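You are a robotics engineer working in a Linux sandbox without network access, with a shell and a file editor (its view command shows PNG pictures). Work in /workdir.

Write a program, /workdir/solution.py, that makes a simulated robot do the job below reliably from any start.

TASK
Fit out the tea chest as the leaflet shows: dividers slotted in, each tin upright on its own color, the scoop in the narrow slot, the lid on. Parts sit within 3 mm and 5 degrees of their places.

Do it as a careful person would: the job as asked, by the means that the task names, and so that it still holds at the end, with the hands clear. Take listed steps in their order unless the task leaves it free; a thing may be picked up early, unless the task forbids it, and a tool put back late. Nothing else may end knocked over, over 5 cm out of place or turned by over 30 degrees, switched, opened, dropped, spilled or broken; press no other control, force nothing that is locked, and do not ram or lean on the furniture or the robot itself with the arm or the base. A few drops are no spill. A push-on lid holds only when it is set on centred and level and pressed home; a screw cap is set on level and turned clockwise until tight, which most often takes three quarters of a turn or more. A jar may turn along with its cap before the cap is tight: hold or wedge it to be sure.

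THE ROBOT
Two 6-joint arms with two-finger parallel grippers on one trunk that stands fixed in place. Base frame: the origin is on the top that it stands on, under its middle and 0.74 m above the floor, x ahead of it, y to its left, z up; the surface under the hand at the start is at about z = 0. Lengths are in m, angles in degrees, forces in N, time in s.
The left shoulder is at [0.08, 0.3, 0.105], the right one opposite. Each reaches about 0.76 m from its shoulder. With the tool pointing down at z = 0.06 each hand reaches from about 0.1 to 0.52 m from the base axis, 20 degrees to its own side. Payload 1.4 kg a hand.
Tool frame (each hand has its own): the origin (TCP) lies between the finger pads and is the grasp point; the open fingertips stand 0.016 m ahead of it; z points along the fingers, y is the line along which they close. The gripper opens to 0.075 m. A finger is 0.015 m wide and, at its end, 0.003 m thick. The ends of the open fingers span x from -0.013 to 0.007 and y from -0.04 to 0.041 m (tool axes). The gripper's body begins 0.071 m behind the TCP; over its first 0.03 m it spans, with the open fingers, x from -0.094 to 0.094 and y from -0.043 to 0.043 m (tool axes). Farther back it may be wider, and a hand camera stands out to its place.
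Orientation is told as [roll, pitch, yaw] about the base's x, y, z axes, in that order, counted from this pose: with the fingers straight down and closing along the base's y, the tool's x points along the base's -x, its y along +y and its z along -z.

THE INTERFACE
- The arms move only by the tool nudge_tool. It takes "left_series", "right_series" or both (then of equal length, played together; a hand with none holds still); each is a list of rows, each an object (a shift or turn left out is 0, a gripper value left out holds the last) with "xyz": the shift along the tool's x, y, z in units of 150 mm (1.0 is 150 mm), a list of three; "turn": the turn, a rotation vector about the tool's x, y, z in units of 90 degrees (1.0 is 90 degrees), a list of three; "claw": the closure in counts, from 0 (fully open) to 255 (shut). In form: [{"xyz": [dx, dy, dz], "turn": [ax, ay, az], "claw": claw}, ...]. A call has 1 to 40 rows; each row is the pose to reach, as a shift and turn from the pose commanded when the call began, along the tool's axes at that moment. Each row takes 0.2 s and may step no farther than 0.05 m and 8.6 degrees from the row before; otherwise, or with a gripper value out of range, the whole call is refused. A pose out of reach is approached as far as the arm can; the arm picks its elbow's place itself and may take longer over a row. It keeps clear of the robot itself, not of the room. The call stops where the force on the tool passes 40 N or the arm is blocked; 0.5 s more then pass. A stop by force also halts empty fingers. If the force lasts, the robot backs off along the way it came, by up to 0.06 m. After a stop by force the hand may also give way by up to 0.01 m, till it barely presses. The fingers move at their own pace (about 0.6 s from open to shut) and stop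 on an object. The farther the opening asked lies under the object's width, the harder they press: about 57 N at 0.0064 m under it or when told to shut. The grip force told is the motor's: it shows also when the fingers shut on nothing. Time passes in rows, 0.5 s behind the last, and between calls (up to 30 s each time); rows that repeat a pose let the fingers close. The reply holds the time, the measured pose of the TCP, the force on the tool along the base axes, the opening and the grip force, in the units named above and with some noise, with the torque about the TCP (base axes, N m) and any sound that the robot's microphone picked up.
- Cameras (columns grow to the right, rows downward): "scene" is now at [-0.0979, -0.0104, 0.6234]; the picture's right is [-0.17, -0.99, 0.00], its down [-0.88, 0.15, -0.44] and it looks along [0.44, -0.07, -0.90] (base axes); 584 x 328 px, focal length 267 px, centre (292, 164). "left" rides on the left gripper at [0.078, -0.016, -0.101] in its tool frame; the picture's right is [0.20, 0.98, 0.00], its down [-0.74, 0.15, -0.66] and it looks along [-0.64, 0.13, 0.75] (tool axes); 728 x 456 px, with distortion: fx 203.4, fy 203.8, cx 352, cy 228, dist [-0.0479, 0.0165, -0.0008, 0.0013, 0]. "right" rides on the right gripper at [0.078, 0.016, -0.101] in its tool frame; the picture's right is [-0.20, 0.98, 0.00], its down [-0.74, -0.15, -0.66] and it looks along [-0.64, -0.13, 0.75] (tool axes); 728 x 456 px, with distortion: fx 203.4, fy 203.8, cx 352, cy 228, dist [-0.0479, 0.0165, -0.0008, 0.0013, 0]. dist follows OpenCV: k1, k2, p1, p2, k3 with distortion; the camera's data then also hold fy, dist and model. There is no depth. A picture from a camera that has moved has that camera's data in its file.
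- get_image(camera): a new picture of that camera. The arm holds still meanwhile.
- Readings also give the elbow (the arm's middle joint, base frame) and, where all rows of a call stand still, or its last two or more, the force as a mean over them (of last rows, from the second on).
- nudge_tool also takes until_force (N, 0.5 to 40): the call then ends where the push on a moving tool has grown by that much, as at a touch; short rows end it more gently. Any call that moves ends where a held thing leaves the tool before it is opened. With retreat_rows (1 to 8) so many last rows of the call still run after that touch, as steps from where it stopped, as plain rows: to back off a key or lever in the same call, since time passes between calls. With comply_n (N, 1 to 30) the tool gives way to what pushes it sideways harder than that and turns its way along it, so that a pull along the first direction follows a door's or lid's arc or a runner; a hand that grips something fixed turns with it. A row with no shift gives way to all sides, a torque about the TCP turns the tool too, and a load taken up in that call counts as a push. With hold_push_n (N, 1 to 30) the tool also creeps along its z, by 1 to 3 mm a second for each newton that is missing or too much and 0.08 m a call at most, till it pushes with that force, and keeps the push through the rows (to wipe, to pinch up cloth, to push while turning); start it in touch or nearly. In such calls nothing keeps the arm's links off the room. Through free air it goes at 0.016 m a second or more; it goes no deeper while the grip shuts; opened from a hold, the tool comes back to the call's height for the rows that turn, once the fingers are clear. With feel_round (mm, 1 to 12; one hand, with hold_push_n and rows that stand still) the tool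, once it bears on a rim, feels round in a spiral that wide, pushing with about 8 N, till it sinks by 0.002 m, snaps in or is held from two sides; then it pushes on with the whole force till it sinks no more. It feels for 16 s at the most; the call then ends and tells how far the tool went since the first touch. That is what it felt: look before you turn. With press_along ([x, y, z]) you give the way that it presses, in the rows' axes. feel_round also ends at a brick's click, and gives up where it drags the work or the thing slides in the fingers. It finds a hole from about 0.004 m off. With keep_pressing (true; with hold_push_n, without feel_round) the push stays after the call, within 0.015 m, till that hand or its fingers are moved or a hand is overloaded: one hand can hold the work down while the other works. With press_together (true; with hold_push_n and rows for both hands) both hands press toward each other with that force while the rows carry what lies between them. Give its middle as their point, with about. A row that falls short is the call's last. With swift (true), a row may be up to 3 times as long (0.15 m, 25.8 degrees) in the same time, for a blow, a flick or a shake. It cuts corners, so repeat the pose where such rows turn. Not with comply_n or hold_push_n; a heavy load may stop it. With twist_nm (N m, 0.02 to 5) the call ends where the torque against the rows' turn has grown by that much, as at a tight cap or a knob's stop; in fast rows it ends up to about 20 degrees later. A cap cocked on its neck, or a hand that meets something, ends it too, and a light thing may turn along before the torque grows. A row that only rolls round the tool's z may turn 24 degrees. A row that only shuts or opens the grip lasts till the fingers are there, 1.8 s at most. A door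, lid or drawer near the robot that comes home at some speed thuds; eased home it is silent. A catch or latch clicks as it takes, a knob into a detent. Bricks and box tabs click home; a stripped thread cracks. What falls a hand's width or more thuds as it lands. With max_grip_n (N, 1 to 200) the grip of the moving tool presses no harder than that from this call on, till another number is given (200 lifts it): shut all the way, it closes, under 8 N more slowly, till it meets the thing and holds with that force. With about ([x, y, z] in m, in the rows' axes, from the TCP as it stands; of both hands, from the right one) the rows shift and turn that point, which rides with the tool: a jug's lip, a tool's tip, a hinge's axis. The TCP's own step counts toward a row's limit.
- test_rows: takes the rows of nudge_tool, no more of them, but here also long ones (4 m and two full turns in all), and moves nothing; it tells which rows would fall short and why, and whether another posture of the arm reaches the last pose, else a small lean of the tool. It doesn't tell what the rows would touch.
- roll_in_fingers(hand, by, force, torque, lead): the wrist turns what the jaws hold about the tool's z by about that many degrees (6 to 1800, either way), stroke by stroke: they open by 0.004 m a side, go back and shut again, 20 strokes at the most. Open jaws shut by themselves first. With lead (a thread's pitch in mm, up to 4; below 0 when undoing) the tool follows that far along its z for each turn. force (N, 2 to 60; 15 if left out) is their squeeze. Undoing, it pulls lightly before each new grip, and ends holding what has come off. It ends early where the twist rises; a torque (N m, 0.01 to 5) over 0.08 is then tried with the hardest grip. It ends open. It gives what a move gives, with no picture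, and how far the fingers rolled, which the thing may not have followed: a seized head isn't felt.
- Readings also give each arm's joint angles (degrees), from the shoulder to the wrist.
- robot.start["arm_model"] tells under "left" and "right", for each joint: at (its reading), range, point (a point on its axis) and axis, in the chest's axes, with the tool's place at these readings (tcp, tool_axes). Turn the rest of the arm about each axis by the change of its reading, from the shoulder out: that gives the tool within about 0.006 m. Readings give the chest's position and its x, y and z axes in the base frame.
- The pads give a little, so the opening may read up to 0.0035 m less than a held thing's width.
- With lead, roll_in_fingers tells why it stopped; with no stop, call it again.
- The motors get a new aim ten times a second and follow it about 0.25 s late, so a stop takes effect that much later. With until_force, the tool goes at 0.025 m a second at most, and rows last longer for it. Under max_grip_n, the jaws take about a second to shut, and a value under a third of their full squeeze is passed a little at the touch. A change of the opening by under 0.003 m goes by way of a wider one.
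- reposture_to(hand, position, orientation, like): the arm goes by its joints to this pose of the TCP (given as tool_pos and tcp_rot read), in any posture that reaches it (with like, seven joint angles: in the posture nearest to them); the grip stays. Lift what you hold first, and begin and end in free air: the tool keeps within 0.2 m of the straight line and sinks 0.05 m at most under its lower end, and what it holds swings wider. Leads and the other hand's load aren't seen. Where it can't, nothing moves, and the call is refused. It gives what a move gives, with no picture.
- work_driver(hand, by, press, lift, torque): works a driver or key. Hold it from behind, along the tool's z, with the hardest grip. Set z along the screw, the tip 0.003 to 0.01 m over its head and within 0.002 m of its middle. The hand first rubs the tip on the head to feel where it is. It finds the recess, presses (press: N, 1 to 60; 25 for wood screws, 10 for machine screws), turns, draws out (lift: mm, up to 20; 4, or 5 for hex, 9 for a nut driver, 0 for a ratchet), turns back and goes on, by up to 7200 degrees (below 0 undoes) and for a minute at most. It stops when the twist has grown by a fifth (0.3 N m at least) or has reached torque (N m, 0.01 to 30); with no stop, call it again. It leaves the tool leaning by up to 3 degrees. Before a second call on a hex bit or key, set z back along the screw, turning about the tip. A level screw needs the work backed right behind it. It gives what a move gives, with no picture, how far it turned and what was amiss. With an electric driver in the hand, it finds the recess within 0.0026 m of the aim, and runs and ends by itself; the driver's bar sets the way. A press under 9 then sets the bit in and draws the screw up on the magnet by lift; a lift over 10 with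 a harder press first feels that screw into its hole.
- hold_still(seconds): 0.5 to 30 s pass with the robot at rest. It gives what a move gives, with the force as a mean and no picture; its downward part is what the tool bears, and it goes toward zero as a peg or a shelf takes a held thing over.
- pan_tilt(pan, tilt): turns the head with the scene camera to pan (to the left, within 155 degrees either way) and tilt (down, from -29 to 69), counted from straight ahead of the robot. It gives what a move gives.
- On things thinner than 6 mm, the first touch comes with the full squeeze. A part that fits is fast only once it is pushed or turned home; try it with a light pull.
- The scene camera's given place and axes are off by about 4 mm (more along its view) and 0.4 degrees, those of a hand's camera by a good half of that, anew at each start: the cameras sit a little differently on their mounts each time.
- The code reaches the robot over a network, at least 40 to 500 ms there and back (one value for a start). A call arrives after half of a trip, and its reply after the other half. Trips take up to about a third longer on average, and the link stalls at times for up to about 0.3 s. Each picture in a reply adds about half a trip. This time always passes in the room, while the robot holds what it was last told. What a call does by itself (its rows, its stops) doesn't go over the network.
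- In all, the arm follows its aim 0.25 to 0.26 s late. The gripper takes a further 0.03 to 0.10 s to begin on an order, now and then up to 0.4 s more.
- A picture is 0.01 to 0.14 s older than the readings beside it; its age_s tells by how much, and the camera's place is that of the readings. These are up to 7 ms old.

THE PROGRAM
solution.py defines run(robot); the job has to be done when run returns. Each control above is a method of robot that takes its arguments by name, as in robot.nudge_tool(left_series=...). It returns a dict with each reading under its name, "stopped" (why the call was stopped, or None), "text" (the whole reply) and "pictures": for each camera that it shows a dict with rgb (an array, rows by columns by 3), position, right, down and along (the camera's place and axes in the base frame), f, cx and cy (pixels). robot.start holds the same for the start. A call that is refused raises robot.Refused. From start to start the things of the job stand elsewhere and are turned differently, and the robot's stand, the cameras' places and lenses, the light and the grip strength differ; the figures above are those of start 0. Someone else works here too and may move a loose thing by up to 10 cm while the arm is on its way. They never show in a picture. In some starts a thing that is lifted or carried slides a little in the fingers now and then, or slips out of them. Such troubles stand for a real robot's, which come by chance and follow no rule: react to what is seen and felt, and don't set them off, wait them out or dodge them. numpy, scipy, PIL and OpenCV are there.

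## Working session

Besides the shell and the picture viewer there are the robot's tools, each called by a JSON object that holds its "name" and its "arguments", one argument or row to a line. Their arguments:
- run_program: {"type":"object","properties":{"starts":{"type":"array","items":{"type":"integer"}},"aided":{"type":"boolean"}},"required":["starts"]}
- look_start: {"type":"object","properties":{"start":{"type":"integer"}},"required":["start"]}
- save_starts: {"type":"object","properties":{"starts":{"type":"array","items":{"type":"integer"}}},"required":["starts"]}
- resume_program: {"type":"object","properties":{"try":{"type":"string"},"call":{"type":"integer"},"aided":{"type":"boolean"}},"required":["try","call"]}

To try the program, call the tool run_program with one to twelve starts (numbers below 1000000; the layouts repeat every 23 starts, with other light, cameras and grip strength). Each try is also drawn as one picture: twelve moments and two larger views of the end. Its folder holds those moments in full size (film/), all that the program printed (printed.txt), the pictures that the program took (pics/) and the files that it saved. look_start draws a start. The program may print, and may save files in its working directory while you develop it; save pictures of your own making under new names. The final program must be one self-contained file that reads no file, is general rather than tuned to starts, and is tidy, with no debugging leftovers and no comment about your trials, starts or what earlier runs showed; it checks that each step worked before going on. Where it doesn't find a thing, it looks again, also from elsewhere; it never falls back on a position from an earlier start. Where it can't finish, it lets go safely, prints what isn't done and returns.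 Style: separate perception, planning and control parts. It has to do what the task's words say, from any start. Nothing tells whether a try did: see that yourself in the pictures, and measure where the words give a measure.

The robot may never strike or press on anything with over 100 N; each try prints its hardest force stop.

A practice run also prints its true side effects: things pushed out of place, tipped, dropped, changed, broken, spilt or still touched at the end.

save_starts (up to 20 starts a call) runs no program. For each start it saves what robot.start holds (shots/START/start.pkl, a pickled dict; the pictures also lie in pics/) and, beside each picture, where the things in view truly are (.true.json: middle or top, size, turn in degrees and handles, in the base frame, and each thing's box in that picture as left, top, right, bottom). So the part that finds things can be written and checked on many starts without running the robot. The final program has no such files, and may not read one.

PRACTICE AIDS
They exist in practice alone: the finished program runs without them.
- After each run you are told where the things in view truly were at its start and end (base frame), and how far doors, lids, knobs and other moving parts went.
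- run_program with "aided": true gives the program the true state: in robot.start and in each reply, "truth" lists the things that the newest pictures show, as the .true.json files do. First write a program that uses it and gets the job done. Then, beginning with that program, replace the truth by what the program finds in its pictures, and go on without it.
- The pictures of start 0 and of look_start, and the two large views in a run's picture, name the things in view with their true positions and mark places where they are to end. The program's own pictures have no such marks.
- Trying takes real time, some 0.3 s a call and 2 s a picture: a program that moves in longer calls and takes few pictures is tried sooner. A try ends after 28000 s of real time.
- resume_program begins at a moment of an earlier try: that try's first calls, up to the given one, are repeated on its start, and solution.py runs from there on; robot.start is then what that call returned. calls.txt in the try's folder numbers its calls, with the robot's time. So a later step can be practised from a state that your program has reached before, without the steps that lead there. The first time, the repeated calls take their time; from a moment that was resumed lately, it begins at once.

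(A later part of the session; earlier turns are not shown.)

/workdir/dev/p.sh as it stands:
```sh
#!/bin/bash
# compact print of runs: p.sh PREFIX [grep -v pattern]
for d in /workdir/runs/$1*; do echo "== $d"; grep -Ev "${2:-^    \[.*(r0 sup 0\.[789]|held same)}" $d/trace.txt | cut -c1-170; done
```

```bash
cd /workdir; dev/p.sh 020 "^    \[.*(r0 sup 0\.[6789]|held same|within sup 0.[789])"
```

```text
== /workdir/runs/020_start1
  find 006 {'chest': 1.19, 'lid': 1.13, 'divide': 0.57, 'blue t': 0.96, 'green ': 0.97, 'red ti': 0.96, 'black ': 1.07, 'purple': 0.94, 'yellow': 1.01, 'scoop': 0.89}
  find 008 {'divide': 0.57, 'scoop': 0.89}
  find 010 {'divide': 0.79, 'scoop': 0.89}
  find 013 {'divide': 0.8, 'scoop': 0.89}
  find 015 {'divide': 0.8}
  find 017 {'divide': 0.8}
  find 019 {'divide': 0.8}
  find 023 {}
  plan long divider 1  0.04
    [028] divider rest r0 sup 0.17 n 96 d [ 3.6  1.1 -1.5] [-0.3  1.3  1.7]
    [028] divider rest r0.04 sup 0.77 n 434 d [-22.3   9.    5.7] [-1.6  2.   1.7]
  width 0.0041 held vs plan [-0.5  0.3 -0.4] [ 0.3  0.8 -0. ] [-67.  31.  83.  65.   0.  16.]
  plan long divider 1  0.03
  seat [-18.  27.  90.  63.  -1. -33.]
    [036] chest r0 sup 0.45 n 440 d [ 0.9  1.1 -2.9] [-0.4  0.4  1.9]
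    [036] chest r0.04 sup 0.88 n 840 d [-10.8   0.8  -2.7] [-0.4  0.4  1.9]
   line [ 0.77  0.89 -0.66] [ 0.15  0.06 -0.14]
   line [0.22 0.34 0.64] [0.08 0.06 0.06]
   sink 32 [-0.78  0.09  0.58] [-0.03  0.43  0.05]
   sink 4 [-0.82 -0.44  0.73] [-0.22  0.36  0.07]
  PLACED 0.53 0.0
  plan first short divider 1  0.17
    [057] divider rest r0.04 sup 0.71 n 237 d [ 0.6 -1.3  2.7] [-0.3  0.5 -0.4]
    [057] divider rest r0.13 sup 0.71 n 237 d [ 0.6 -1.3  2.7] [-0.3  0.5 -0.4]
  width 0.0041 held vs plan [-2.6  0.3 -3.4] [ 0.2  0.1 -0. ] [-72.  30.  85.  60.   1.  13.]
  plan first short divider 1  0.08
  seat [-24.  31.  83.  62.   5.  50.]
   line [0.44 0.58 0.23] [-0.01 -0.15 -0.07]
   sink 32 [ 0.58 -0.43  4.28] [ 0.22 -0.66 -0.1 ]
   line [-0.78  0.23  0.45] [-0.15  0.03  0.05]
    [072] held SLID 0.70 / 0.97 n 72 tries 2 d [-0.2 -0.  -0.6] [-0.   2.1 -0. ]
   sink 32 [-1.83  0.16  5.41] [0.13 2.   0.  ]
   line [ 1.35  1.02 -0.66] [ 0.21 -0.14 -0.14]
   line [-0.19 -0.27  1.05] [ 0.24  0.23 -0.06]
    [080] held SLID 0.33 / 0.93 n 69 tries 13 d [ 1.1 -0.  -0.9] [ 0.   2.5 -0. ]
   sink 32 [-0.96 -0.18  1.23] [-0.    2.21 -0.19]
   line [-0.78 -0.24  0.33] [-0.14  0.08  0.09]
   sink 32 [-0.73 -0.26 -1.08] [-0.15 -0.04  0.09]
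   sink 4 [-0.66 -0.17 -0.36] [-0.04 -0.24  0.07]
  PLACED 0.93 0.1
[0. 0. 0. 0. 0. 0.]
  plan lid -1 relay 7.73
    [096] lid r0 sup 0.09 n 26 d [ 2.5 -1.5  5.1] [-2.5  0.5  1.1]
    [096] lid r0.04 sup 0.09 n 26 d [ 2.5 -1.5  5.1] [-2.5  0.5  1.1]
    [096] lid r0.13 sup 0.89 n 263 d [-89.8 -40.5  -2.5] [ 1.8  0.1 -2.1]
  plan lid -1 relay 7.58
  width 0.0228 held vs plan [0.2 0.  1.3] [-0.2  0.5  0.2] [ 13.  39.  66.  51.  -6. -15.]
  plan lid -1 relay 7.66
  plan lid 1  1.47
  width 0.0228 held vs plan [0.2 0.3 0.8] [-0.   0.1 -0.2] [-49.  49.  49.  58.   5.  11.]
  plan lid 1  0.0
  seat [-19.   3. 107.  46.  -2.  -5.]
  viewpoints [152, 152, 163] 21
   line [ 1.13 -0.75 -0.51] [-0.43  0.01  0.1 ]
   line [ 0.29 -0.61 -1.46] [-0.17 -0.25  0.04]
   down [ 0.04 -0.4  -1.2 ] [-0.17 -0.25 -0.06]
  PLACED [ 0.42 -1.21 -1.52] [-0.49 -0.32 -0.17]
[ 0.001 -0.032 -0.008 -1.696  0.794  0.353]
real time 280
== /workdir/runs/020_start13
  find 006 {'chest': 1.04, 'lid': 1.08, 'divide': 1.18, 'blue t': 0.42, 'green ': 0.96, 'red ti': 0.99, 'black ': 0.72, 'purple': 0.95, 'yellow': 0.93, 'scoop': 1.02}
  find 008 {'blue t': 0.84, 'black ': 0.72}
  find 010 {'blue t': 0.84, 'black ': 0.75}
  find 013 {'black ': 0.75}
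  find 015 {'black ': 0.75}
  find 017 {'black ': 0.76}
  find 019 {'black ': 0.76}
  find 023 {'black ': 0.76}
  find 025 {'black ': 0.76}
  find 027 {'black ': 0.76}
  find 029 {'black ': 0.76}
  find 033 {'black ': 0.76}
  find 035 {'black ': 0.76}
  find 037 {'black ': 0.76}
  find 039 {'black ': 0.76}
  find 043 {}
  plan long divider -1  0.2
  width 0.0043 held vs plan [-0.7 -0.1 -0.1] [-0.3  0.   0.1] [-38.   7. 116.  57.   0.  51.]
  plan long divider -1  0.12
  seat [ 22.  14. 107.  59.   0. -62.]
   line [ 0.04 -0.1   0.06] [-0.2  -0.27 -0.09]
   sink 32 [-2.18  0.66  3.43] [-0.57  0.99  0.11]
   line [-0.96  0.51  0.39] [-0.05 -0.06 -0.15]
   line [ 0.28 -0.34  0.15] [-0.23 -0.1   0.  ]
   sink 32 [-2.02  0.5   2.67] [-0.55  0.99  0.21]
   line [-1.14  0.29 -0.09] [ 0.12 -0.2  -0.31]
   line [ 0.14  0.12 -0.26] [-0.01  0.14 -0.13]
   sink 32 [-1.43  0.8   2.36] [-0.42  1.07  0.02]
   line [-0.42 -0.27  0.47] [-0.09  0.08 -0.24]
   sink 32 [-1.75  0.77  2.74] [-0.28  0.8   0.05]
   line [-1.88 -0.36 -0.37] [-0.02 -0.02 -0.26]
   line [-0.4   0.59  0.66] [ 0.03  0.04 -0.01]
   sink 32 [-1.4   0.76  2.43] [-0.17  0.97  0.12]
  SETBACK the long divider doesn't go in
  plan long divider -1  0.12
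  seat [ 21.  15. 107.  59.   0. -62.]
   line [-0.85  0.16 -0.34] [-0.17  0.04 -0.14]
   sink 32 [-1.53  0.47  2.25] [-0.42  1.08  0.17]
   line [-0.87  0.55  0.71] [ 0.36 -0.05 -0.02]
    [106] held SLID 0.64 / 0.81 n 66 tries 13 d [-4.6  0.   0.2] [-0.   1.8  0. ]
   sink 32 [2.26 0.88 1.22] [-0.26  2.82 -0.07]
   line [-0.52  0.34 -0.12] [-0.25 -0.16 -0.26]
   line [ 0.38 -0.49  0.17] [0.1  0.2  0.06]
   sink 32 [-1.13  0.33  2.58] [-0.29  1.14  0.25]
   line [-0.55 -0.53  0.97] [-0.03 -0.27 -0.25]
   line [-0.2   0.45 -0.41] [-0.08 -0.1   0.04]
   sink 32 [-1.2   0.37  2.48] [-0.4   0.84  0.21]
    [124] held SLID 0.78 / 0.89 n 72 tries 2 d [-0.2  0.  -1. ] [-0.   1.1  0. ]
   line [-0.85  0.17 -0.57] [-0.09  0.05 -0.2 ]
   sink 32 [-1.3   0.69  2.92] [-0.51  0.93 -0.03]
    [130] held SLID 0.81 / 0.89 n 72 tries 2 d [-1.1  0.  -0.1] [0.  1.5 0. ]
  SETBACK the long divider doesn't go in
  plan long divider -1  0.13
  seat [ 18.  12. 109.  57.  -4. -65.]
   line [ 0.02  0.27 -1.82] [0.26 0.13 0.06]
   sink 32 [-0.22  0.6   2.69] [-0.15  0.97  0.13]
    [141] held SLID 0.80 / 0.88 n 71 tries 2 d [-0.5  0.  -0.5] [0.  1.3 0. ]
   line [-0.5   0.19  0.69] [-0.25  0.11 -0.14]
    [145] held SLID 0.82 / 0.90 n 73 tries 2 d [ 1.5  0.  -0.6] [0.  1.6 0. ]
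   sink 32 [-2.95  0.21  3.15] [-0.59  2.5  -0.02]
   line [-1.03  0.54  0.26] [-0.1  -0.01 -0.25]
   line [-0.17 -0.34 -0.36] [ 0.12  0.32 -0.16]
    [153] held SLID 0.68 / 0.91 n 72 tries 13 d [-0.6  0.  -0.6] [-0.   1.7  0. ]
   sink 32 [-0.44  0.44  2.32] [-0.25  2.44  0.1 ]
   line [-0.14 -0.33  0.55] [-0.25 -0.07 -0.01]
    [159] held SLID 0.29 / 0.92 n 70 tries 13 d [-2.3  0.  -0.2] [0.  2.6 0. ]
   sink 32 [0.97 0.28 2.61] [-0.42  3.09  0.01]
   line [-1.16  0.33 -0.86] [-0.07  0.12 -0.02]
   line [-0.46 -0.21  1.03] [-0.14 -0.2  -0.03]
    [167] held SLID 0.17 / 0.89 n 68 tries 13 d [ 1.3  0.  -0.7] [ 0.   3.9 -0. ]
   sink 32 [-2.25 -0.18  1.57] [-0.41  3.93 -0.1 ]
  SETBACK the long divider doesn't go in
  plan long divider -1  0.19
  seat [ 13.   9. 113.  53. -15. -71.]
   line [-0.22  0.13 -0.23] [-0.21  0.17 -0.02]
    [178] held SLID 0.23 / 0.88 n 66 tries 13 d [ 0.3  0.  -0.3] [0.  3.7 0. ]
   sink 32 [-1.42  0.97  1.06] [-0.15  4.14 -0.21]
   line [-1.16 -0.02  0.54] [-0.08  0.07 -0.29]
   line [ 0.44 -0.19  0.21] [-0.05 -0.17 -0.15]
    [186] held SLID 0.18 / 0.78 n 56 tries 13 d [ 0.3 -0.  -0.5] [ 0.   4.1 -0. ]
   sink 32 [-0.68  0.86  0.58] [0.13 4.38 0.11]
   line [-1.33  1.12 -0.96] [ 0.19  0.24 -0.09]
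   line [ 0.39 -0.42 -0.52] [ 0.05  0.06 -0.15]
    [194] held SLID 0.20 / 0.61 n 44 tries 13 d [-0.1 -0.   0. ] [ 0.  3. -0.]
   sink 32 [-0.35  1.24  2.21] [-0.02  3.18  0.1 ]
   line [-1.03 -0.47 -0.42] [-0.09 -0.06 -0.29]
   line [ 0.27  0.52 -1.02] [ 0.05 -0.27  0.1 ]
    [202] held SLID 0.18 / 0.61 n 45 tries 13 d [ 2.9 -0.  -2.3] [-0.   3.3 -0. ]
   sink 32 [-3.5   0.25  2.26] [-0.11  3.12  0.23]
   line [-0.6   0.02  0.8 ] [ 0.07 -0.14 -0.2 ]
    [208] held SLID 0.19 / 0.54 n 38 tries 13 d [ 0.  -0.  -0.2] [-0.   2.4 -0. ]
   sink 32 [-0.7   0.68  2.69] [-0.01  2.58  0.01]
  SETBACK the long divider doesn't go in
  plan long divider -1  0.83
  seat [  5.   8. 117.  50. -31. -79.]
    [215] held SLID 0.24 / 0.38 n 27 tries 13 d [0.8 0.  1.4] [-0.   2.3  0. ]
   line [ 0.04 -0.13  0.06] [ 0.18 -0.04 -0.31]
    [219] held SLID 0.11 / 0.54 n 35 tries 13 d [-1.5  0.  -1.8] [-0.   2.8  0. ]
   sink 32 [0.78 0.66 3.32] [ 0.1   2.72 -0.17]
    [221] held SLID 0.37 / 0.57 n 51 tries 13 d [5.9 0.  9.1] [-0. -0.  0.]
   line [-0.43  0.15 -0.41] [0.05 0.02 0.2 ]
   sink 32 [-0.29 -0.03 -0.17] [0.06 0.03 0.16]
    [227] held SLID 0.12 / 0.27 n 21 tries 13 d [-4.1  0.   1.3] [0. 2. 0.]
  SETBACK the long divider can't be seen in the fingers
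  plan long divider -1  2.15
  seat [ -0.   8. 116.  52. -39. -84.]
    [230] held SLID 0.14 / 0.30 n 29 tries 13 d [5.  0.  6.6] [-0.  -3.1 -0. ]
    [232] held SLID 0.07 / 0.35 n 31 tries 13 d [-6.   0.  -0.3] [0.  0.8 0. ]
    [234] held SLID 0.11 / 0.38 n 28 tries 13 d [-3.8  0.  -2.7] [0.  0.8 0. ]
   line [ 0.73 -0.29  4.98] [-0.05  0.71  0.08]
    [236] held SLID 0.09 / 0.37 n 19 tries 13 d [-6.  -0.  -8.2] [ 0.   0.2 -0. ]
   sink 32 [ 0.08 -0.16  9.83] [-0.07  0.56  0.02]
    [238] held SLID 0.10 / 0.85 n 33 tries 13 d [-0.8 -0.  -0.7] [-0. 13. -0.]
   line [ 0.25  0.05 -0.26] [ 0.06  0.11 -0.09]
    [242] held SLID 0.28 / 0.84 n 36 tries 13 d [-0.1 -0.  -0.1] [-0.   3.3 -0. ]
    [242] chest r0.04 sup 0.61 n 416 d [ 0.3  0.1 -0.3] [-0.  -0.  -0.1]
    [242] chest r0.13 sup 0.61 n 416 d [ 0.3  0.1 -0.3] [-0.  -0.  -0.1]
   sink 32 [0.14 0.44 1.86] [ 0.01  3.14 -0.11]
   line [-0.19  0.2  -0.19] [-0.21  0.01  0.29]
    [248] held SLID 0.38 / 0.67 n 29 tries 13 d [-0.3 -0.  -0.2] [-0.   2.9 -0. ]
    [248] chest r0 sup 0.57 n 370 d [ 0.6  0.4 -0.1] [-0.   0.  -0.1]
    [248] chest r0.04 sup 0.57 n 370 d [ 0.6  0.4 -0.1] [-0.   0.  -0.1]
    [248] chest r0.13 sup 0.57 n 370 d [ 0.6  0.4 -0.1] [-0.   0.  -0.1]
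   sink 32 [0.16 0.04 2.56] [-0.25  2.67 -0.04]
    [250] held SLID 0.64 / 0.72 n 34 tries 13 d [ 1.  -0.   0.5] [-0.   7.8  0. ]
    [252] held SLID 0.19 / 0.75 n 33 tries 13 d [-1.  -0.  -0.7] [ 0.  -7.5  0. ]
    [252] chest r0 sup 0.56 n 259 d [-0.8 -1.2 -0.3] [-0.4  0.1  0.2]
    [252] chest r0.04 sup 0.56 n 259 d [-0.8 -1.2 -0.3] [-0.4  0.1  0.2]
    [252] chest r0.13 sup 0.56 n 259 d [-0.8 -1.2 -0.3] [-0.4  0.1  0.2]
   line [ 1.98 -1.47  6.03] [-0.88 -7.1   0.09]
    [254] chest r0.04 sup 0.60 n 413 d [0.3 0.8 0.2] [ 0.   0.1 -0.1]
    [254] chest r0.13 sup 0.60 n 413 d [0.3 0.8 0.2] [ 0.   0.1 -0.1]
   line [ 0.88  0.66 -1.35] [ 0.16 -0.15  0.19]
    [256] chest r0 sup 0.59 n 415 d [-0.1  0.2  0.2] [ 0.1 -0.   0. ]
    [256] chest r0.04 sup 0.59 n 415 d [-0.1  0.2  0.2] [ 0.1 -0.   0. ]
    [256] chest r0.13 sup 0.59 n 415 d [-0.1  0.2  0.2] [ 0.1 -0.   0. ]
   line [ 0.5  -0.1   0.02] [ 0.04 -0.13 -0.39]
    [258] held SLID 0.31 / 0.65 n 26 tries 13 d [0.5 0.  0.3] [-0.  2. -0.]
    [258] chest r0 sup 0.50 n 255 d [-1.3 -0.3 -0.5] [ 0.   0.  -0.2]
    [258] chest r0.04 sup 0.56 n 288 d [ 0.3  0.1 -0.3] [0.1 0.  0. ]
    [258] chest r0.13 sup 0.56 n 288 d [ 0.3  0.1 -0.3] [0.1 0.  0. ]
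   sink 32 [0.85 1.61 2.02] [ 0.86  1.42 -0.33]
    [260] held SLID 0.45 / 0.71 n 61 tries 13 d [ 2.6 -0.   1.1] [ 0.   7.5 -0. ]
    [262] held SLID 0.28 / 0.63 n 54 tries 13 d [-1.5 -0.  -0.7] [-0.  -0.8  0. ]
    [262] chest r0 sup 0.40 n 198 d [-0.1 -0.2 -0.7] [-0.2 -0.4  0.3]
    [262] chest r0.04 sup 0.40 n 198 d [-0.1 -0.2 -0.7] [-0.2 -0.4  0.3]
    [262] chest r0.13 sup 0.40 n 198 d [-0.1 -0.2 -0.7] [-0.2 -0.4  0.3]
  SETBACK the chest isn't where it was
  find 267 {'chest': np.float64(0.83)}
  find 269 {}
  plan long divider -1  inf
  SETBACK no arm can bring the long divider to its place
  plan long divider -1  inf
  SETBACK no arm can bring the long divider to its place
  plan long divider -1  inf
  SETBACK no arm can bring the long divider to its place
  plan long divider -1  inf
  SETBACK no arm can bring the long divider to its place
  plan long divider -1  inf
  SETBACK no arm can bring the long divider to its place
  plan long divider -1  inf
  SETBACK no arm can bring the long divider to its place
  plan long divider -1  inf
  SETBACK no arm can bring the long divider to its place
  plan long divider -1  inf
  SETBACK no arm can bring the long divider to its place
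  plan long divider -1  inf
  SETBACK no arm can bring the long divider to its place
Traceback (most recent call last):
  File "/workdir/dev/debug.py", line 59, in go
    try: (main or lib.run)(spy)
         ~~~~~~~~~~~~~~~~~^^^^^
  File "/workdir/dev/x3.py", line 5, in main
    J.fit_in(w.dividers[0]); J.fit_in(w.dividers[1]); print(np.degrees(J.arms[-1].calibration.offsets))
    ~~~~~~~~^^^^^^^^^^^^^^^
  File "/workdir/src/5_job.py", line 329, in fit_in
    raise setback or Setback(f"the {part.name} doesn't sit in its place")
  File "/workdir/src/5_job.py", line 321, in fit_in
    if self.advance(part):
       ~~~~~~~~~~~~^^^^^^
  File "/workdir/src/5_job.py", line 298, in advance
    leg = self.planner.next_leg(part, arm.side, arm.held)
  File "/workdir/src/3_planning.py", line 228, in next_leg
    raise Setback(f"no arm can bring the {part.name} to its place")
lib.Setback: no arm can bring the long divider to its place
real time 497
== /workdir/runs/020_start5
  find 006 {'chest': 1.09, 'lid': 1.05, 'divide': 0.93, 'blue t': 0.98, 'green ': 0.97, 'red ti': 0.99, 'black ': 0.99, 'purple': 0.94, 'yellow': 0.95, 'scoop': 0.88}
  find 008 {'scoop': 0.9}
  find 010 {'scoop': 0.9}
  find 013 {'scoop': 0.9}
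  find 015 {}
  plan long divider -1  0.18
    [019] divider rest r0 sup 0.12 n 69 d [-4.1 -1.1  3.7] [2.6 0.8 1.5]
    [019] divider rest r0.04 sup 0.89 n 448 d [-6.7 -7.   0.2] [0.3 1.5 5.5]
  width 0.0042 held vs plan [-0.6 -0.2 -0.8] [ 0.1 -0.9 -0. ] [ 31.  -8. 131.  58.   1. -56.]
  plan long divider -1  0.09
  seat [46. 28. 89. 64. -1. 54.]
    [027] chest r0 sup 0.54 n 494 d [1.4 1.2 0.3] [-0.6 -0.   5.8]
    [027] chest r0.04 sup 0.91 n 851 d [16.7  2.7  0.2] [-0.7 -0.1  5.8]
   line [ 0.2   1.43 -2.04] [-0.02 -0.05 -0.07]
   line [ 0.46  0.23 -0.07] [ 0.12 -0.09  0.02]
   sink 32 [-0.2  -0.07 -0.43] [ 0.15 -0.03 -0.13]
   sink 4 [0.2  0.23 0.31] [-0.08  0.12 -0.12]
  PLACED 0.72 0.2
  plan first short divider -1  0.19
  width 0.0042 held vs plan [ 0.9 -0.1 -0.5] [-0.1  0.8  0.1] [ 38. -16. 136.  55.  -4. -43.]
  plan first short divider -1  0.03
  seat [ 54.  31.  83.  60.  -3. -29.]
   line [ 0.95  0.34 -0.88] [-0.1   0.05 -0.1 ]
   sink 32 [-0.33 -0.05  2.29] [ 0.37  0.15 -0.08]
   sink 4 [-0.41  0.07  1.39] [ 0.29  0.08 -0.09]
  PLACED 0.1 0.4
[-0.187  0.202  0.428  1.243  1.353  5.76 ]
  plan lid -1  0.29
    [065] lid r0.04 sup 1.00 n 257 d [-18.2  10.   -1.8] [ 0.4  0.3 -5.6]
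  width 0.0228 held vs plan [ 1.1 -0.1  0.9] [-0.   0.1 -0.2] [ 6. 19. 95. 59.  5. 36.]
  plan lid -1  0.19
  seat [55. 25. 78. 69.  1.  4.]
  viewpoints [152, 169, 176] 15
   line [-0.1  -0.51  0.09] [ 0.04 -0.09  0.17]
    [080] held SLID 0.35 / 0.97 n 221 tries 13 d [ 0.4 -0.3 -0.2] [-1.7 -2.4  0.3]
   down [ 1.53 -0.67  4.1 ] [-2.88 -0.15  0.07]
   line [-0.11 -0.99  0.28] [-0.11 -0.06 -0.08]
   line [ 0.58  0.32 -0.49] [ 0.24  0.   -0.1 ]
   down [0.51 1.51 6.93] [-0.32  0.48 -0.22]
   line [0.75 0.35 0.17] [-0.21 -0.02 -0.08]
   line [-0.72 -0.28  0.55] [-0.18  0.3  -0.11]
   line [ 0.42 -0.29 -0.6 ] [0.15 0.04 0.1 ]
   down [0.69 1.57 6.91] [-0.42  0.74 -0.14]
   line [-0.64  1.32 -0.61] [ 0.02 -0.02  0.01]
   line [-0.16 -0.64 -0.12] [-0.07  0.04 -0.19]
   line [ 0.77 -0.2   0.21] [ 0.2  -0.1   0.21]
   line [ 0.29  0.1  -0.53] [-0.2  -0.02  0.02]
    [107] held SLID 0.33 / 0.97 n 218 tries 13 d [ 0.3 -0.3 -0.1] [-1.6 -2.1  0.2]
   down [ 1.3  -0.26  4.24] [-2.88 -0.18  0.  ]
   line [ 0.56 -1.29 -0.36] [-0.19 -0.27  0.02]
   line [-0.06 -0.49  0.34] [-0.07  0.01 -0.  ]
   down [ 0.41 -0.36  0.59] [-0.44  0.18 -0.1 ]
  PLACED [ 0.48 -0.02  0.48] [-0.11 -0.19 -0.15]
[-0.188  0.106  0.121  1.355  1.229  5.857]
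real time 192
== /workdir/runs/020_start9
  find 006 {'chest': 1.25, 'lid': 1.12, 'divide': 1.02, 'blue t': 0.95, 'green ': 0.92, 'red ti': 1.0, 'black ': 0.71, 'purple': 0.96, 'yellow': 0.99, 'scoop': 0.94}
  find 008 {}
  plan long divider 1  0.5
    [011] divider rest r0 sup 0.10 n 57 d [ 0.2  0.6 -1.7] [3.3 0.2 1.4]
    [011] divider rest r0.04 sup 0.78 n 421 d [-1.4 18.3  3.7] [ 1.5  0.3 -7.1]
  width 0.0041 held vs plan [0.2 0.5 2. ] [ 0.1 -0.1  0.1] [-60.  43.  63.  71.   6.  65.]
  plan long divider 1  0.04
  seat [-24.  -9. 130.  54.  -4. -36.]
    [019] chest r0.04 sup 0.90 n 856 d [-0.2  3.3 -3.3] [ 1.4  0.8 -7.6]
   line [ 0.16  0.1  -0.72] [-0.04 -0.17 -0.02]
   sink 32 [ 0.02  0.24 -1.1 ] [-0.01 -0.12 -0.06]
   sink 4 [-0.13  0.25 -0.02] [-0.05 -0.13 -0.08]
  PLACED 0.93 0.1
  plan first short divider 1  0.25
    [033] first short divider within sup 0.66 n 98 [-0.04  0.61  0.01] [0.9 0.  0. ]
  width 0.0041 held vs plan [0.2 0.3 1.1] [ 0.   0.1 -0.1] [-64.  39.  69.  68.   5.  53.]
  plan first short divider 1  0.04
  seat [-42.  -7. 129.  54.   4.  37.]
   line [ 0.    0.54 -0.25] [-0.11  0.26  0.08]
   sink 32 [-0.41  0.41  0.18] [-0.2   0.33  0.08]
   sink 4 [-1.08 -0.28 -0.18] [-0.47  0.44  0.04]
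  PLACED 0.23 0.3
[0. 0. 0. 0. 0. 0.]
  plan lid -1  1.83
    [057] lid r0 sup 0.26 n 83 d [ 1.9 -8.1 -0.8] [-3.2 -3.5  6.9]
    [057] lid r0.04 sup 0.46 n 170 d [-15.1 -48.8   1.1] [ -2.9  -1.6 -83.4]
    [057] lid r0.13 sup 0.46 n 172 d [-15.1 -48.9   1.1] [ -2.9  -1.6 -83.4]
  SETBACK the lid isn't where it was
  find 062 {}
  plan lid -1  1.83
    [065] lid r0 sup 0.44 n 127 d [-12.9  -4.8  -3.3] [ 1.5  0.9 -1.4]
    [065] lid r0.04 sup 0.89 n 253 d [-9.9 -9.   7.4] [-3.9  1.  -1.2]
  width 0.0226 held vs plan [ 1.1  0.5 -0.8] [ 0.1 -0.5  0. ] [ 26.  19. 100.  30.   0.   1.]
  SETBACK the lid slipped out
  plan lid -1  1.83
  width 0.0226 held vs plan [-0.7 -0.3 -0.7] [-0.2  0.  -0.3] [ 26.  19. 100.  29.  -0.  -0.]
  plan lid -1  0.05
  seat [71. 37. 64. 51. 15. 26.]
  viewpoints [-26, -25, 77] 10
  path merit -0.0022 0.16 30
    [083] chest r0 sup 0.31 n 71 d [-2.3 -7.7  7.5] [4.4 0.2 0.3]
    [083] chest r0.04 sup 0.59 n 110 d [-0.5  8.7 -0.2] [  1.    1.5 -89.9]
    [083] chest r0.13 sup 0.59 n 110 d [-0.5  8.7 -0.2] [  1.    1.5 -89.9]
  plan lid -1 relay 7.97
  path merit -0.0025 0.16 30
  plan lid -1  1.87
  width 0.0226 held vs plan [-0.9 -0.  -1.6] [ 0.2 -0.3 -0.1] [  8. -28. 142.  40.  20.  35.]
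  plan lid -1  0.0
  seat [67. 36. 66. 46. -2. -3.]
  viewpoints [73, 79, 82] 11
    [099] chest r0 sup 0.14 n 22 d [-1.  -0.1  2.8] [-0.9  1.2  0.8]
    [099] chest r0.04 sup 0.14 n 22 d [-1.  -0.1  2.8] [-0.9  1.2  0.8]
    [099] chest r0.13 sup 0.15 n 58 d [-50.7 -59.5   6.4] [ 2.5 -0.7 -6.4]
  SETBACK the chest isn't where it was
  find 103 {'chest': np.float64(0.83)}
  find 105 {'chest': np.float64(0.84)}
  find 107 {}
  plan lid -1 relay 8.0
  plan lid -1  1.92
  width 0.0226 held vs plan [ 0.1  0.2 -1.1] [ 0.2  0.1 -0.1] [ -6.  -8. 129.  33. -19. -33.]
  plan lid -1  0.06
  seat [72. 38. 62. 51. 15. 26.]
  viewpoints [-27, -27, 52] 10
  path merit -0.0002 0.16 30
    [124] chest r0 sup 0.54 n 114 d [-1.8  0.7  3.7] [ 4.   0.3 -0.4]
    [124] chest r0.04 sup 0.54 n 114 d [-1.8  0.7  3.7] [ 4.   0.3 -0.4]
    [124] chest r0.13 sup 0.54 n 114 d [-1.8  0.7  3.7] [ 4.   0.3 -0.4]
   line [-2.65 -1.23  2.77] [-0.13  0.51  0.14]
   line [-1.49 -1.53  2.52] [-0.4   0.53 -0.2 ]
   line [-2.11 -1.38  2.63] [-0.17  0.37  0.38]
   line [-1.91 -1.94  2.28] [-0.36  0.39  0.39]
    [137] held SLID 0.65 / 0.82 n 218 tries 13 d [-0.  -0.1 -0. ] [-0.   0.8 -0.4]
   line [-1.59 -1.56  2.14] [-0.06  0.19  0.42]
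    [139] held SLID 0.29 / 0.85 n 229 tries 13 d [-0.3  0.1 -0. ] [ 0.1  2.1 -0.3]
   down [-2.39 -0.34 11.68] [ 0.25 -0.17  0.17]
    [142] held SLID 0.32 / 0.82 n 218 tries 13 d [ 0.2 -0.1 -0.1] [-0.7 -2.   0.2]
   line [1.1  3.01 1.36] [-0.76  0.84  0.45]
   line [-1.1  -3.16  1.18] [-0.7   0.16 -0.31]
   line [-1.56 -2.81 -0.89] [-0.7   0.19 -0.71]
    [148] held SLID 0.72 / 0.83 n 220 tries 2 d [ 0.  -0.1 -0. ] [-0.5 -0.5  0.3]
   line [-1.5  -2.85  0.1 ] [-1.51  0.18 -0.52]
   line [-1.51 -1.72  0.87] [-0.56  0.28 -0.51]
    [152] held SLID 0.11 / 0.81 n 219 tries 13 d [-0.2 -0.3 -0.3] [-2.   0.2  0.9]
   down [-1.26 -1.85  8.59] [-2.46 -0.06 -0.57]
   line [0.06 1.69 1.89] [0.24 0.37 0.29]
   line [-1.3   0.91  2.18] [0.51 0.38 0.33]
   line [-2.05  0.23  1.72] [0.26 0.71 0.29]
    [161] held SLID 0.69 / 0.80 n 218 tries 13 d [-0.  -0.  -0.1] [-0.7  0.6 -0.1]
   line [-1.62 -0.48  1.96] [ 0.01 -0.05  0.63]
   line [-2.07 -0.49  1.67] [-0.04  0.27  0.48]
    [165] held SLID 0.16 / 0.78 n 212 tries 13 d [-0.3 -0.1 -0.1] [-0.6  2.4 -0.3]
   down [-2.74  0.65 11.35] [ 0.21 -0.48  0.38]
    [168] held SLID 0.36 / 0.81 n 219 tries 13 d [ 0.2 -0.1 -0.1] [-1.  -1.2  0.3]
   line [3.1  4.95 1.21] [-0.14  0.16  0.66]
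    [170] held SLID 0.64 / 0.80 n 216 tries 13 d [ 0.1 -0.1 -0.1] [-0.6 -0.8  0.2]
   line [-1.12 -3.49 -1.19] [-1.77  0.52 -0.72]
   line [-0.99 -3.76 -3.85] [-0.54 -0.03 -0.57]
   line [-0.53 -3.23 -3.76] [-0.49 -0.34 -0.53]
   line [ 0.22 -2.93 -2.92] [-0.61 -0.3  -0.27]
    [178] held SLID 0.25 / 0.77 n 210 tries 13 d [-0.2  0.1  0. ] [ 0.5  1.8 -0.3]
   down [-1.81 -1.17  6.13] [ 0.14 -0.18 -0.61]
    [181] held SLID 0.50 / 0.79 n 213 tries 13 d [ 0.1 -0.1 -0.1] [-0.7 -1.1  0.4]
   line [2.08 3.85 1.89] [-0.28  0.37  0.29]
   line [-1.2  -0.9   2.28] [-0.14  0.43  0.38]
   line [-1.31 -0.37  2.4 ] [-0.01  0.15  0.37]
    [187] held SLID 0.70 / 0.79 n 215 tries 2 d [-0.1 -0.   0. ] [-0.2  0.5 -0.1]
   line [-0.98 -0.43  2.22] [ 0.09 -0.07  0.52]
    [189] held SLID 0.69 / 0.81 n 222 tries 13 d [-0.1  0.  -0.1] [-0.1  0.8 -0.1]
   line [-0.47 -0.48  1.93] [-0.09 -0.26  0.35]
    [191] held SLID 0.17 / 0.80 n 221 tries 13 d [-0.3 -0.1 -0.1] [-0.4  2.4 -0.3]
   down [-2.05  0.85 11.37] [ 0.25 -0.49  0.02]
  SETBACK the lid doesn't go on
  plan lid -1  0.12
  seat [75. 34. 71. 45. 25. 27.]
  viewpoints [-43, -37, 36] 7
    [195] held SLID 0.64 / 0.79 n 218 tries 13 d [ 0.1 -0.1  0.1] [-0.1 -0.8  0. ]
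   line [ 0.88  0.2  -1.37] [ 0.14 -0.46  0.06]
   line [ 0.48  0.86 -0.27] [ 0.09 -0.15  0.01]
   line [ 0.62  0.18 -0.86] [ 0.13 -0.24  0.01]
    [206] held SLID 0.29 / 0.80 n 225 tries 13 d [-0.   0.  -0.2] [-0.2  1.6 -0. ]
   down [-1.54  1.53  7.7 ] [ 0.17 -0.39 -0.58]
   line [ 0.01  1.05 -0.77] [ 0.22 -0.21  0.39]
   line [-0.23 -0.34  0.22] [-0.03  0.05 -0.06]
    [213] held SLID 0.22 / 0.68 n 191 tries 13 d [ 1.   0.9 -1.3] [-0.2  2.1 -0.1]
   down [-0.46  0.27  7.86] [ 0.25 -0.32 -0.64]
   line [ 0.01 -0.17  0.66] [-0.19 -0.11 -0.07]
    [218] held SLID 0.13 / 0.70 n 197 tries 13 d [ 0.2  0.6 -0.8] [ 0.1  3.5 -0.2]
   down [-2.54 -0.39  7.39] [ 0.98 -0.86 -1.32]
   line [1.29 0.71 0.78] [ 0.21 -0.09  0.26]
   line [0.34 0.81 0.2 ] [ 0.11  0.   -0.17]
   line [-0.68  0.64  0.64] [ 0.02 -0.17 -0.03]
    [227] held SLID 0.12 / 0.62 n 177 tries 13 d [ 0.6  1.  -1.4] [ 0.   3.8 -0.3]
   down [-3.11 -1.36  7.41] [ 1.08 -0.95 -1.24]
   line [ 0.6   0.51 -0.07] [0.04 0.06 0.1 ]
    [232] held SLID 0.26 / 0.53 n 152 tries 13 d [ 0.7  0.9 -1.2] [-0.6  1.6  0.2]
   down [-0.11 -5.16  4.22] [-1.23 -0.71 -0.33]
  SETBACK the lid doesn't go on
  plan lid -1  0.19
  seat [77. 24. 92. 24. 33. 25.]
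  viewpoints [-66, -66, -66] 7
  path merit -0.0015 0.16 30
    [236] held SLID 0.39 / 0.51 n 147 tries 13 d [-0.6 -0.7  1. ] [ 1.2 -0.1  0.8]
    [236] chest r0 sup 0.00 n 0 d [0. 0. 0.] [0. 0. 0.]
    [236] chest r0.04 sup 0.00 n 0 d [0. 0. 0.] [0. 0. 0.]
    [236] chest r0.13 sup 0.00 n 0 d [0. 0. 0.] [0. 0. 0.]
  SETBACK the chest isn't where it was
  path merit -0.0122 0.16 30
  find 240 {'chest': np.float64(0.63)}
  find 242 {'chest': np.float64(0.64)}
  find 244 {'chest': np.float64(0.65)}
  find 247 {'chest': np.float64(0.68)}
  find 249 {'chest': np.float64(0.68)}
  find 251 {'chest': np.float64(0.68)}
  find 253 {'chest': np.float64(0.68)}
  find 255 {'chest': np.float64(0.68)}
  find 257 {'chest': np.float64(0.68)}
  find 259 {'chest': np.float64(0.68)}
  find 261 {'chest': np.float64(0.68)}
  plan lid -1  0.15
  seat [75. 27. 87. 23. 30. 21.]
  viewpoints [-66, -66, -64] 9
    [265] held SLID 0.19 / 0.55 n 164 tries 13 d [-2.  -2.   2.9] [-0.2 -2.1 -0.1]
    [265] chest r0 sup 0.00 n 0 d [0. 0. 0.] [0. 0. 0.]
    [265] chest r0.04 sup 0.00 n 0 d [0. 0. 0.] [0. 0. 0.]
    [265] chest r0.13 sup 0.00 n 0 d [0. 0. 0.] [0. 0. 0.]
  SETBACK the chest isn't where it was
  find 269 {'chest': np.float64(0.44)}
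  find 271 {'chest': np.float64(0.44)}
  find 273 {'chest': np.float64(0.46)}
  find 276 {'chest': np.float64(0.47)}
  find 278 {'chest': np.float64(0.47)}
  find 280 {'chest': np.float64(0.47)}
  find 282 {'chest': np.float64(0.47)}
  find 284 {'chest': np.float64(0.47)}
  find 286 {'chest': np.float64(0.47)}
  find 288 {'chest': np.float64(0.47)}
  find 290 {'chest': np.float64(0.47)}
  plan lid -1  0.15
  seat [75. 28. 85. 27. 30. 23.]
  viewpoints [-59, -57, -50] 9
    [294] held SLID 0.18 / 0.64 n 183 tries 13 d [ 2.1  0.7 -0.9] [ 0.3 -3.4  0.2]
  SETBACK the chest isn't where it was
  find 298 {'chest': 0.42}
  find 300 {'chest': np.float64(0.43)}
  find 302 {'chest': np.float64(0.43)}
  find 305 {'chest': np.float64(0.46)}
  find 307 {'chest': np.float64(0.46)}
  find 309 {'chest': np.float64(0.46)}
  find 311 {'chest': np.float64(0.46)}
  find 313 {'chest': np.float64(0.46)}
  find 315 {'chest': np.float64(0.46)}
  find 317 {'chest': np.float64(0.46)}
  find 319 {'chest': np.float64(0.46)}
  plan lid -1  0.29
  seat [ 69.  37.  67.  47. -36. -55.]
  viewpoints [-66, -66, -66] 10
    [323] held SLID 0.26 / 0.75 n 214 tries 13 d [-1.4 -1.4  2. ] [-0.  -1.6  0. ]
    [323] chest r0 sup 0.00 n 0 d [0. 0. 0.] [0. 0. 0.]
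    [323] chest r0.04 sup 0.00 n 0 d [0. 0. 0.] [0. 0. 0.]
    [323] chest r0.13 sup 0.27 n 76 d [ 68.6 -99.9   0.4] [2.9 0.2 3.3]
  SETBACK the chest isn't where it was
  find 327 {'chest': 0.42}
  find 329 {'chest': np.float64(0.44)}
  find 331 {'chest': np.float64(0.44)}
  find 334 {'chest': np.float64(0.46)}
  find 336 {'chest': np.float64(0.46)}
  find 338 {'chest': np.float64(0.46)}
  find 340 {'chest': np.float64(0.46)}
  find 342 {'chest': np.float64(0.46)}
  find 344 {'chest': np.float64(0.46)}
  find 346 {'chest': np.float64(0.46)}
  find 348 {'chest': np.float64(0.46)}
  plan lid -1  inf
  SETBACK no arm can bring the lid to its place
Traceback (most recent call last):
  File "/workdir/dev/debug.py", line 59, in go
    try: (main or lib.run)(spy)
         ~~~~~~~~~~~~~~~~~^^^^^
  File "/workdir/dev/x3.py", line 6, in main
    J.fit_in(w.lid); print(np.degrees(J.arms[-1].calibration.offsets))
    ~~~~~~~~^^^^^^^
  File "/workdir/src/5_job.py", line 329, in fit_in
    raise setback or Setback(f"the {part.name} doesn't sit in its place")
  File "/workdir/src/5_job.py", line 321, in fit_in
    if self.advance(part):
       ~~~~~~~~~~~~^^^^^^
  File "/workdir/src/5_job.py", line 298, in advance
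    leg = self.planner.next_leg(part, arm.side, arm.held)
  File "/workdir/src/3_planning.py", line 228, in next_leg
    raise Setback(f"no arm can bring the {part.name} to its place")
lib.Setback: no arm can bring the lid to its place
real time 722
```

```bash
cd /workdir; ls; wc -l src/*.py dev/*.py
```

```text
dev
pics
runs
shots
solution.py
src
start0
view
   103 src/0_head.py
   310 src/1_parts.py
   175 src/1b_things.py
   249 src/2_perception.py
   231 src/2b_eyes.py
   274 src/3_planning.py
   144 src/4_control.py
   342 src/5_job.py
    26 dev/cal.py
    26 dev/cal2.py
    67 dev/cal_chest.py
    38 dev/cal_finger.py
    37 dev/cal_tin.py
    33 dev/col.py
    61 dev/debug.py
    26 dev/harness.py
    43 dev/kin.py
    77 dev/lib.py
    14 dev/mont.py
    10 dev/ov.py
     7 dev/pf.py
    34 dev/probe.py
    21 dev/t1.py
    16 dev/t10.py
    26 dev/t11.py
    13 dev/t2.py
    19 dev/t3.py
     7 dev/t4.py
    24 dev/t5.py
    10 dev/t6.py
    33 dev/t7.py
    34 dev/t8.py
    12 dev/t9.py
    72 dev/vis.py
    33 dev/x1.py
    25 dev/x2.py
     6 dev/x3.py
    11 dev/zoom.py
  2689 total
```

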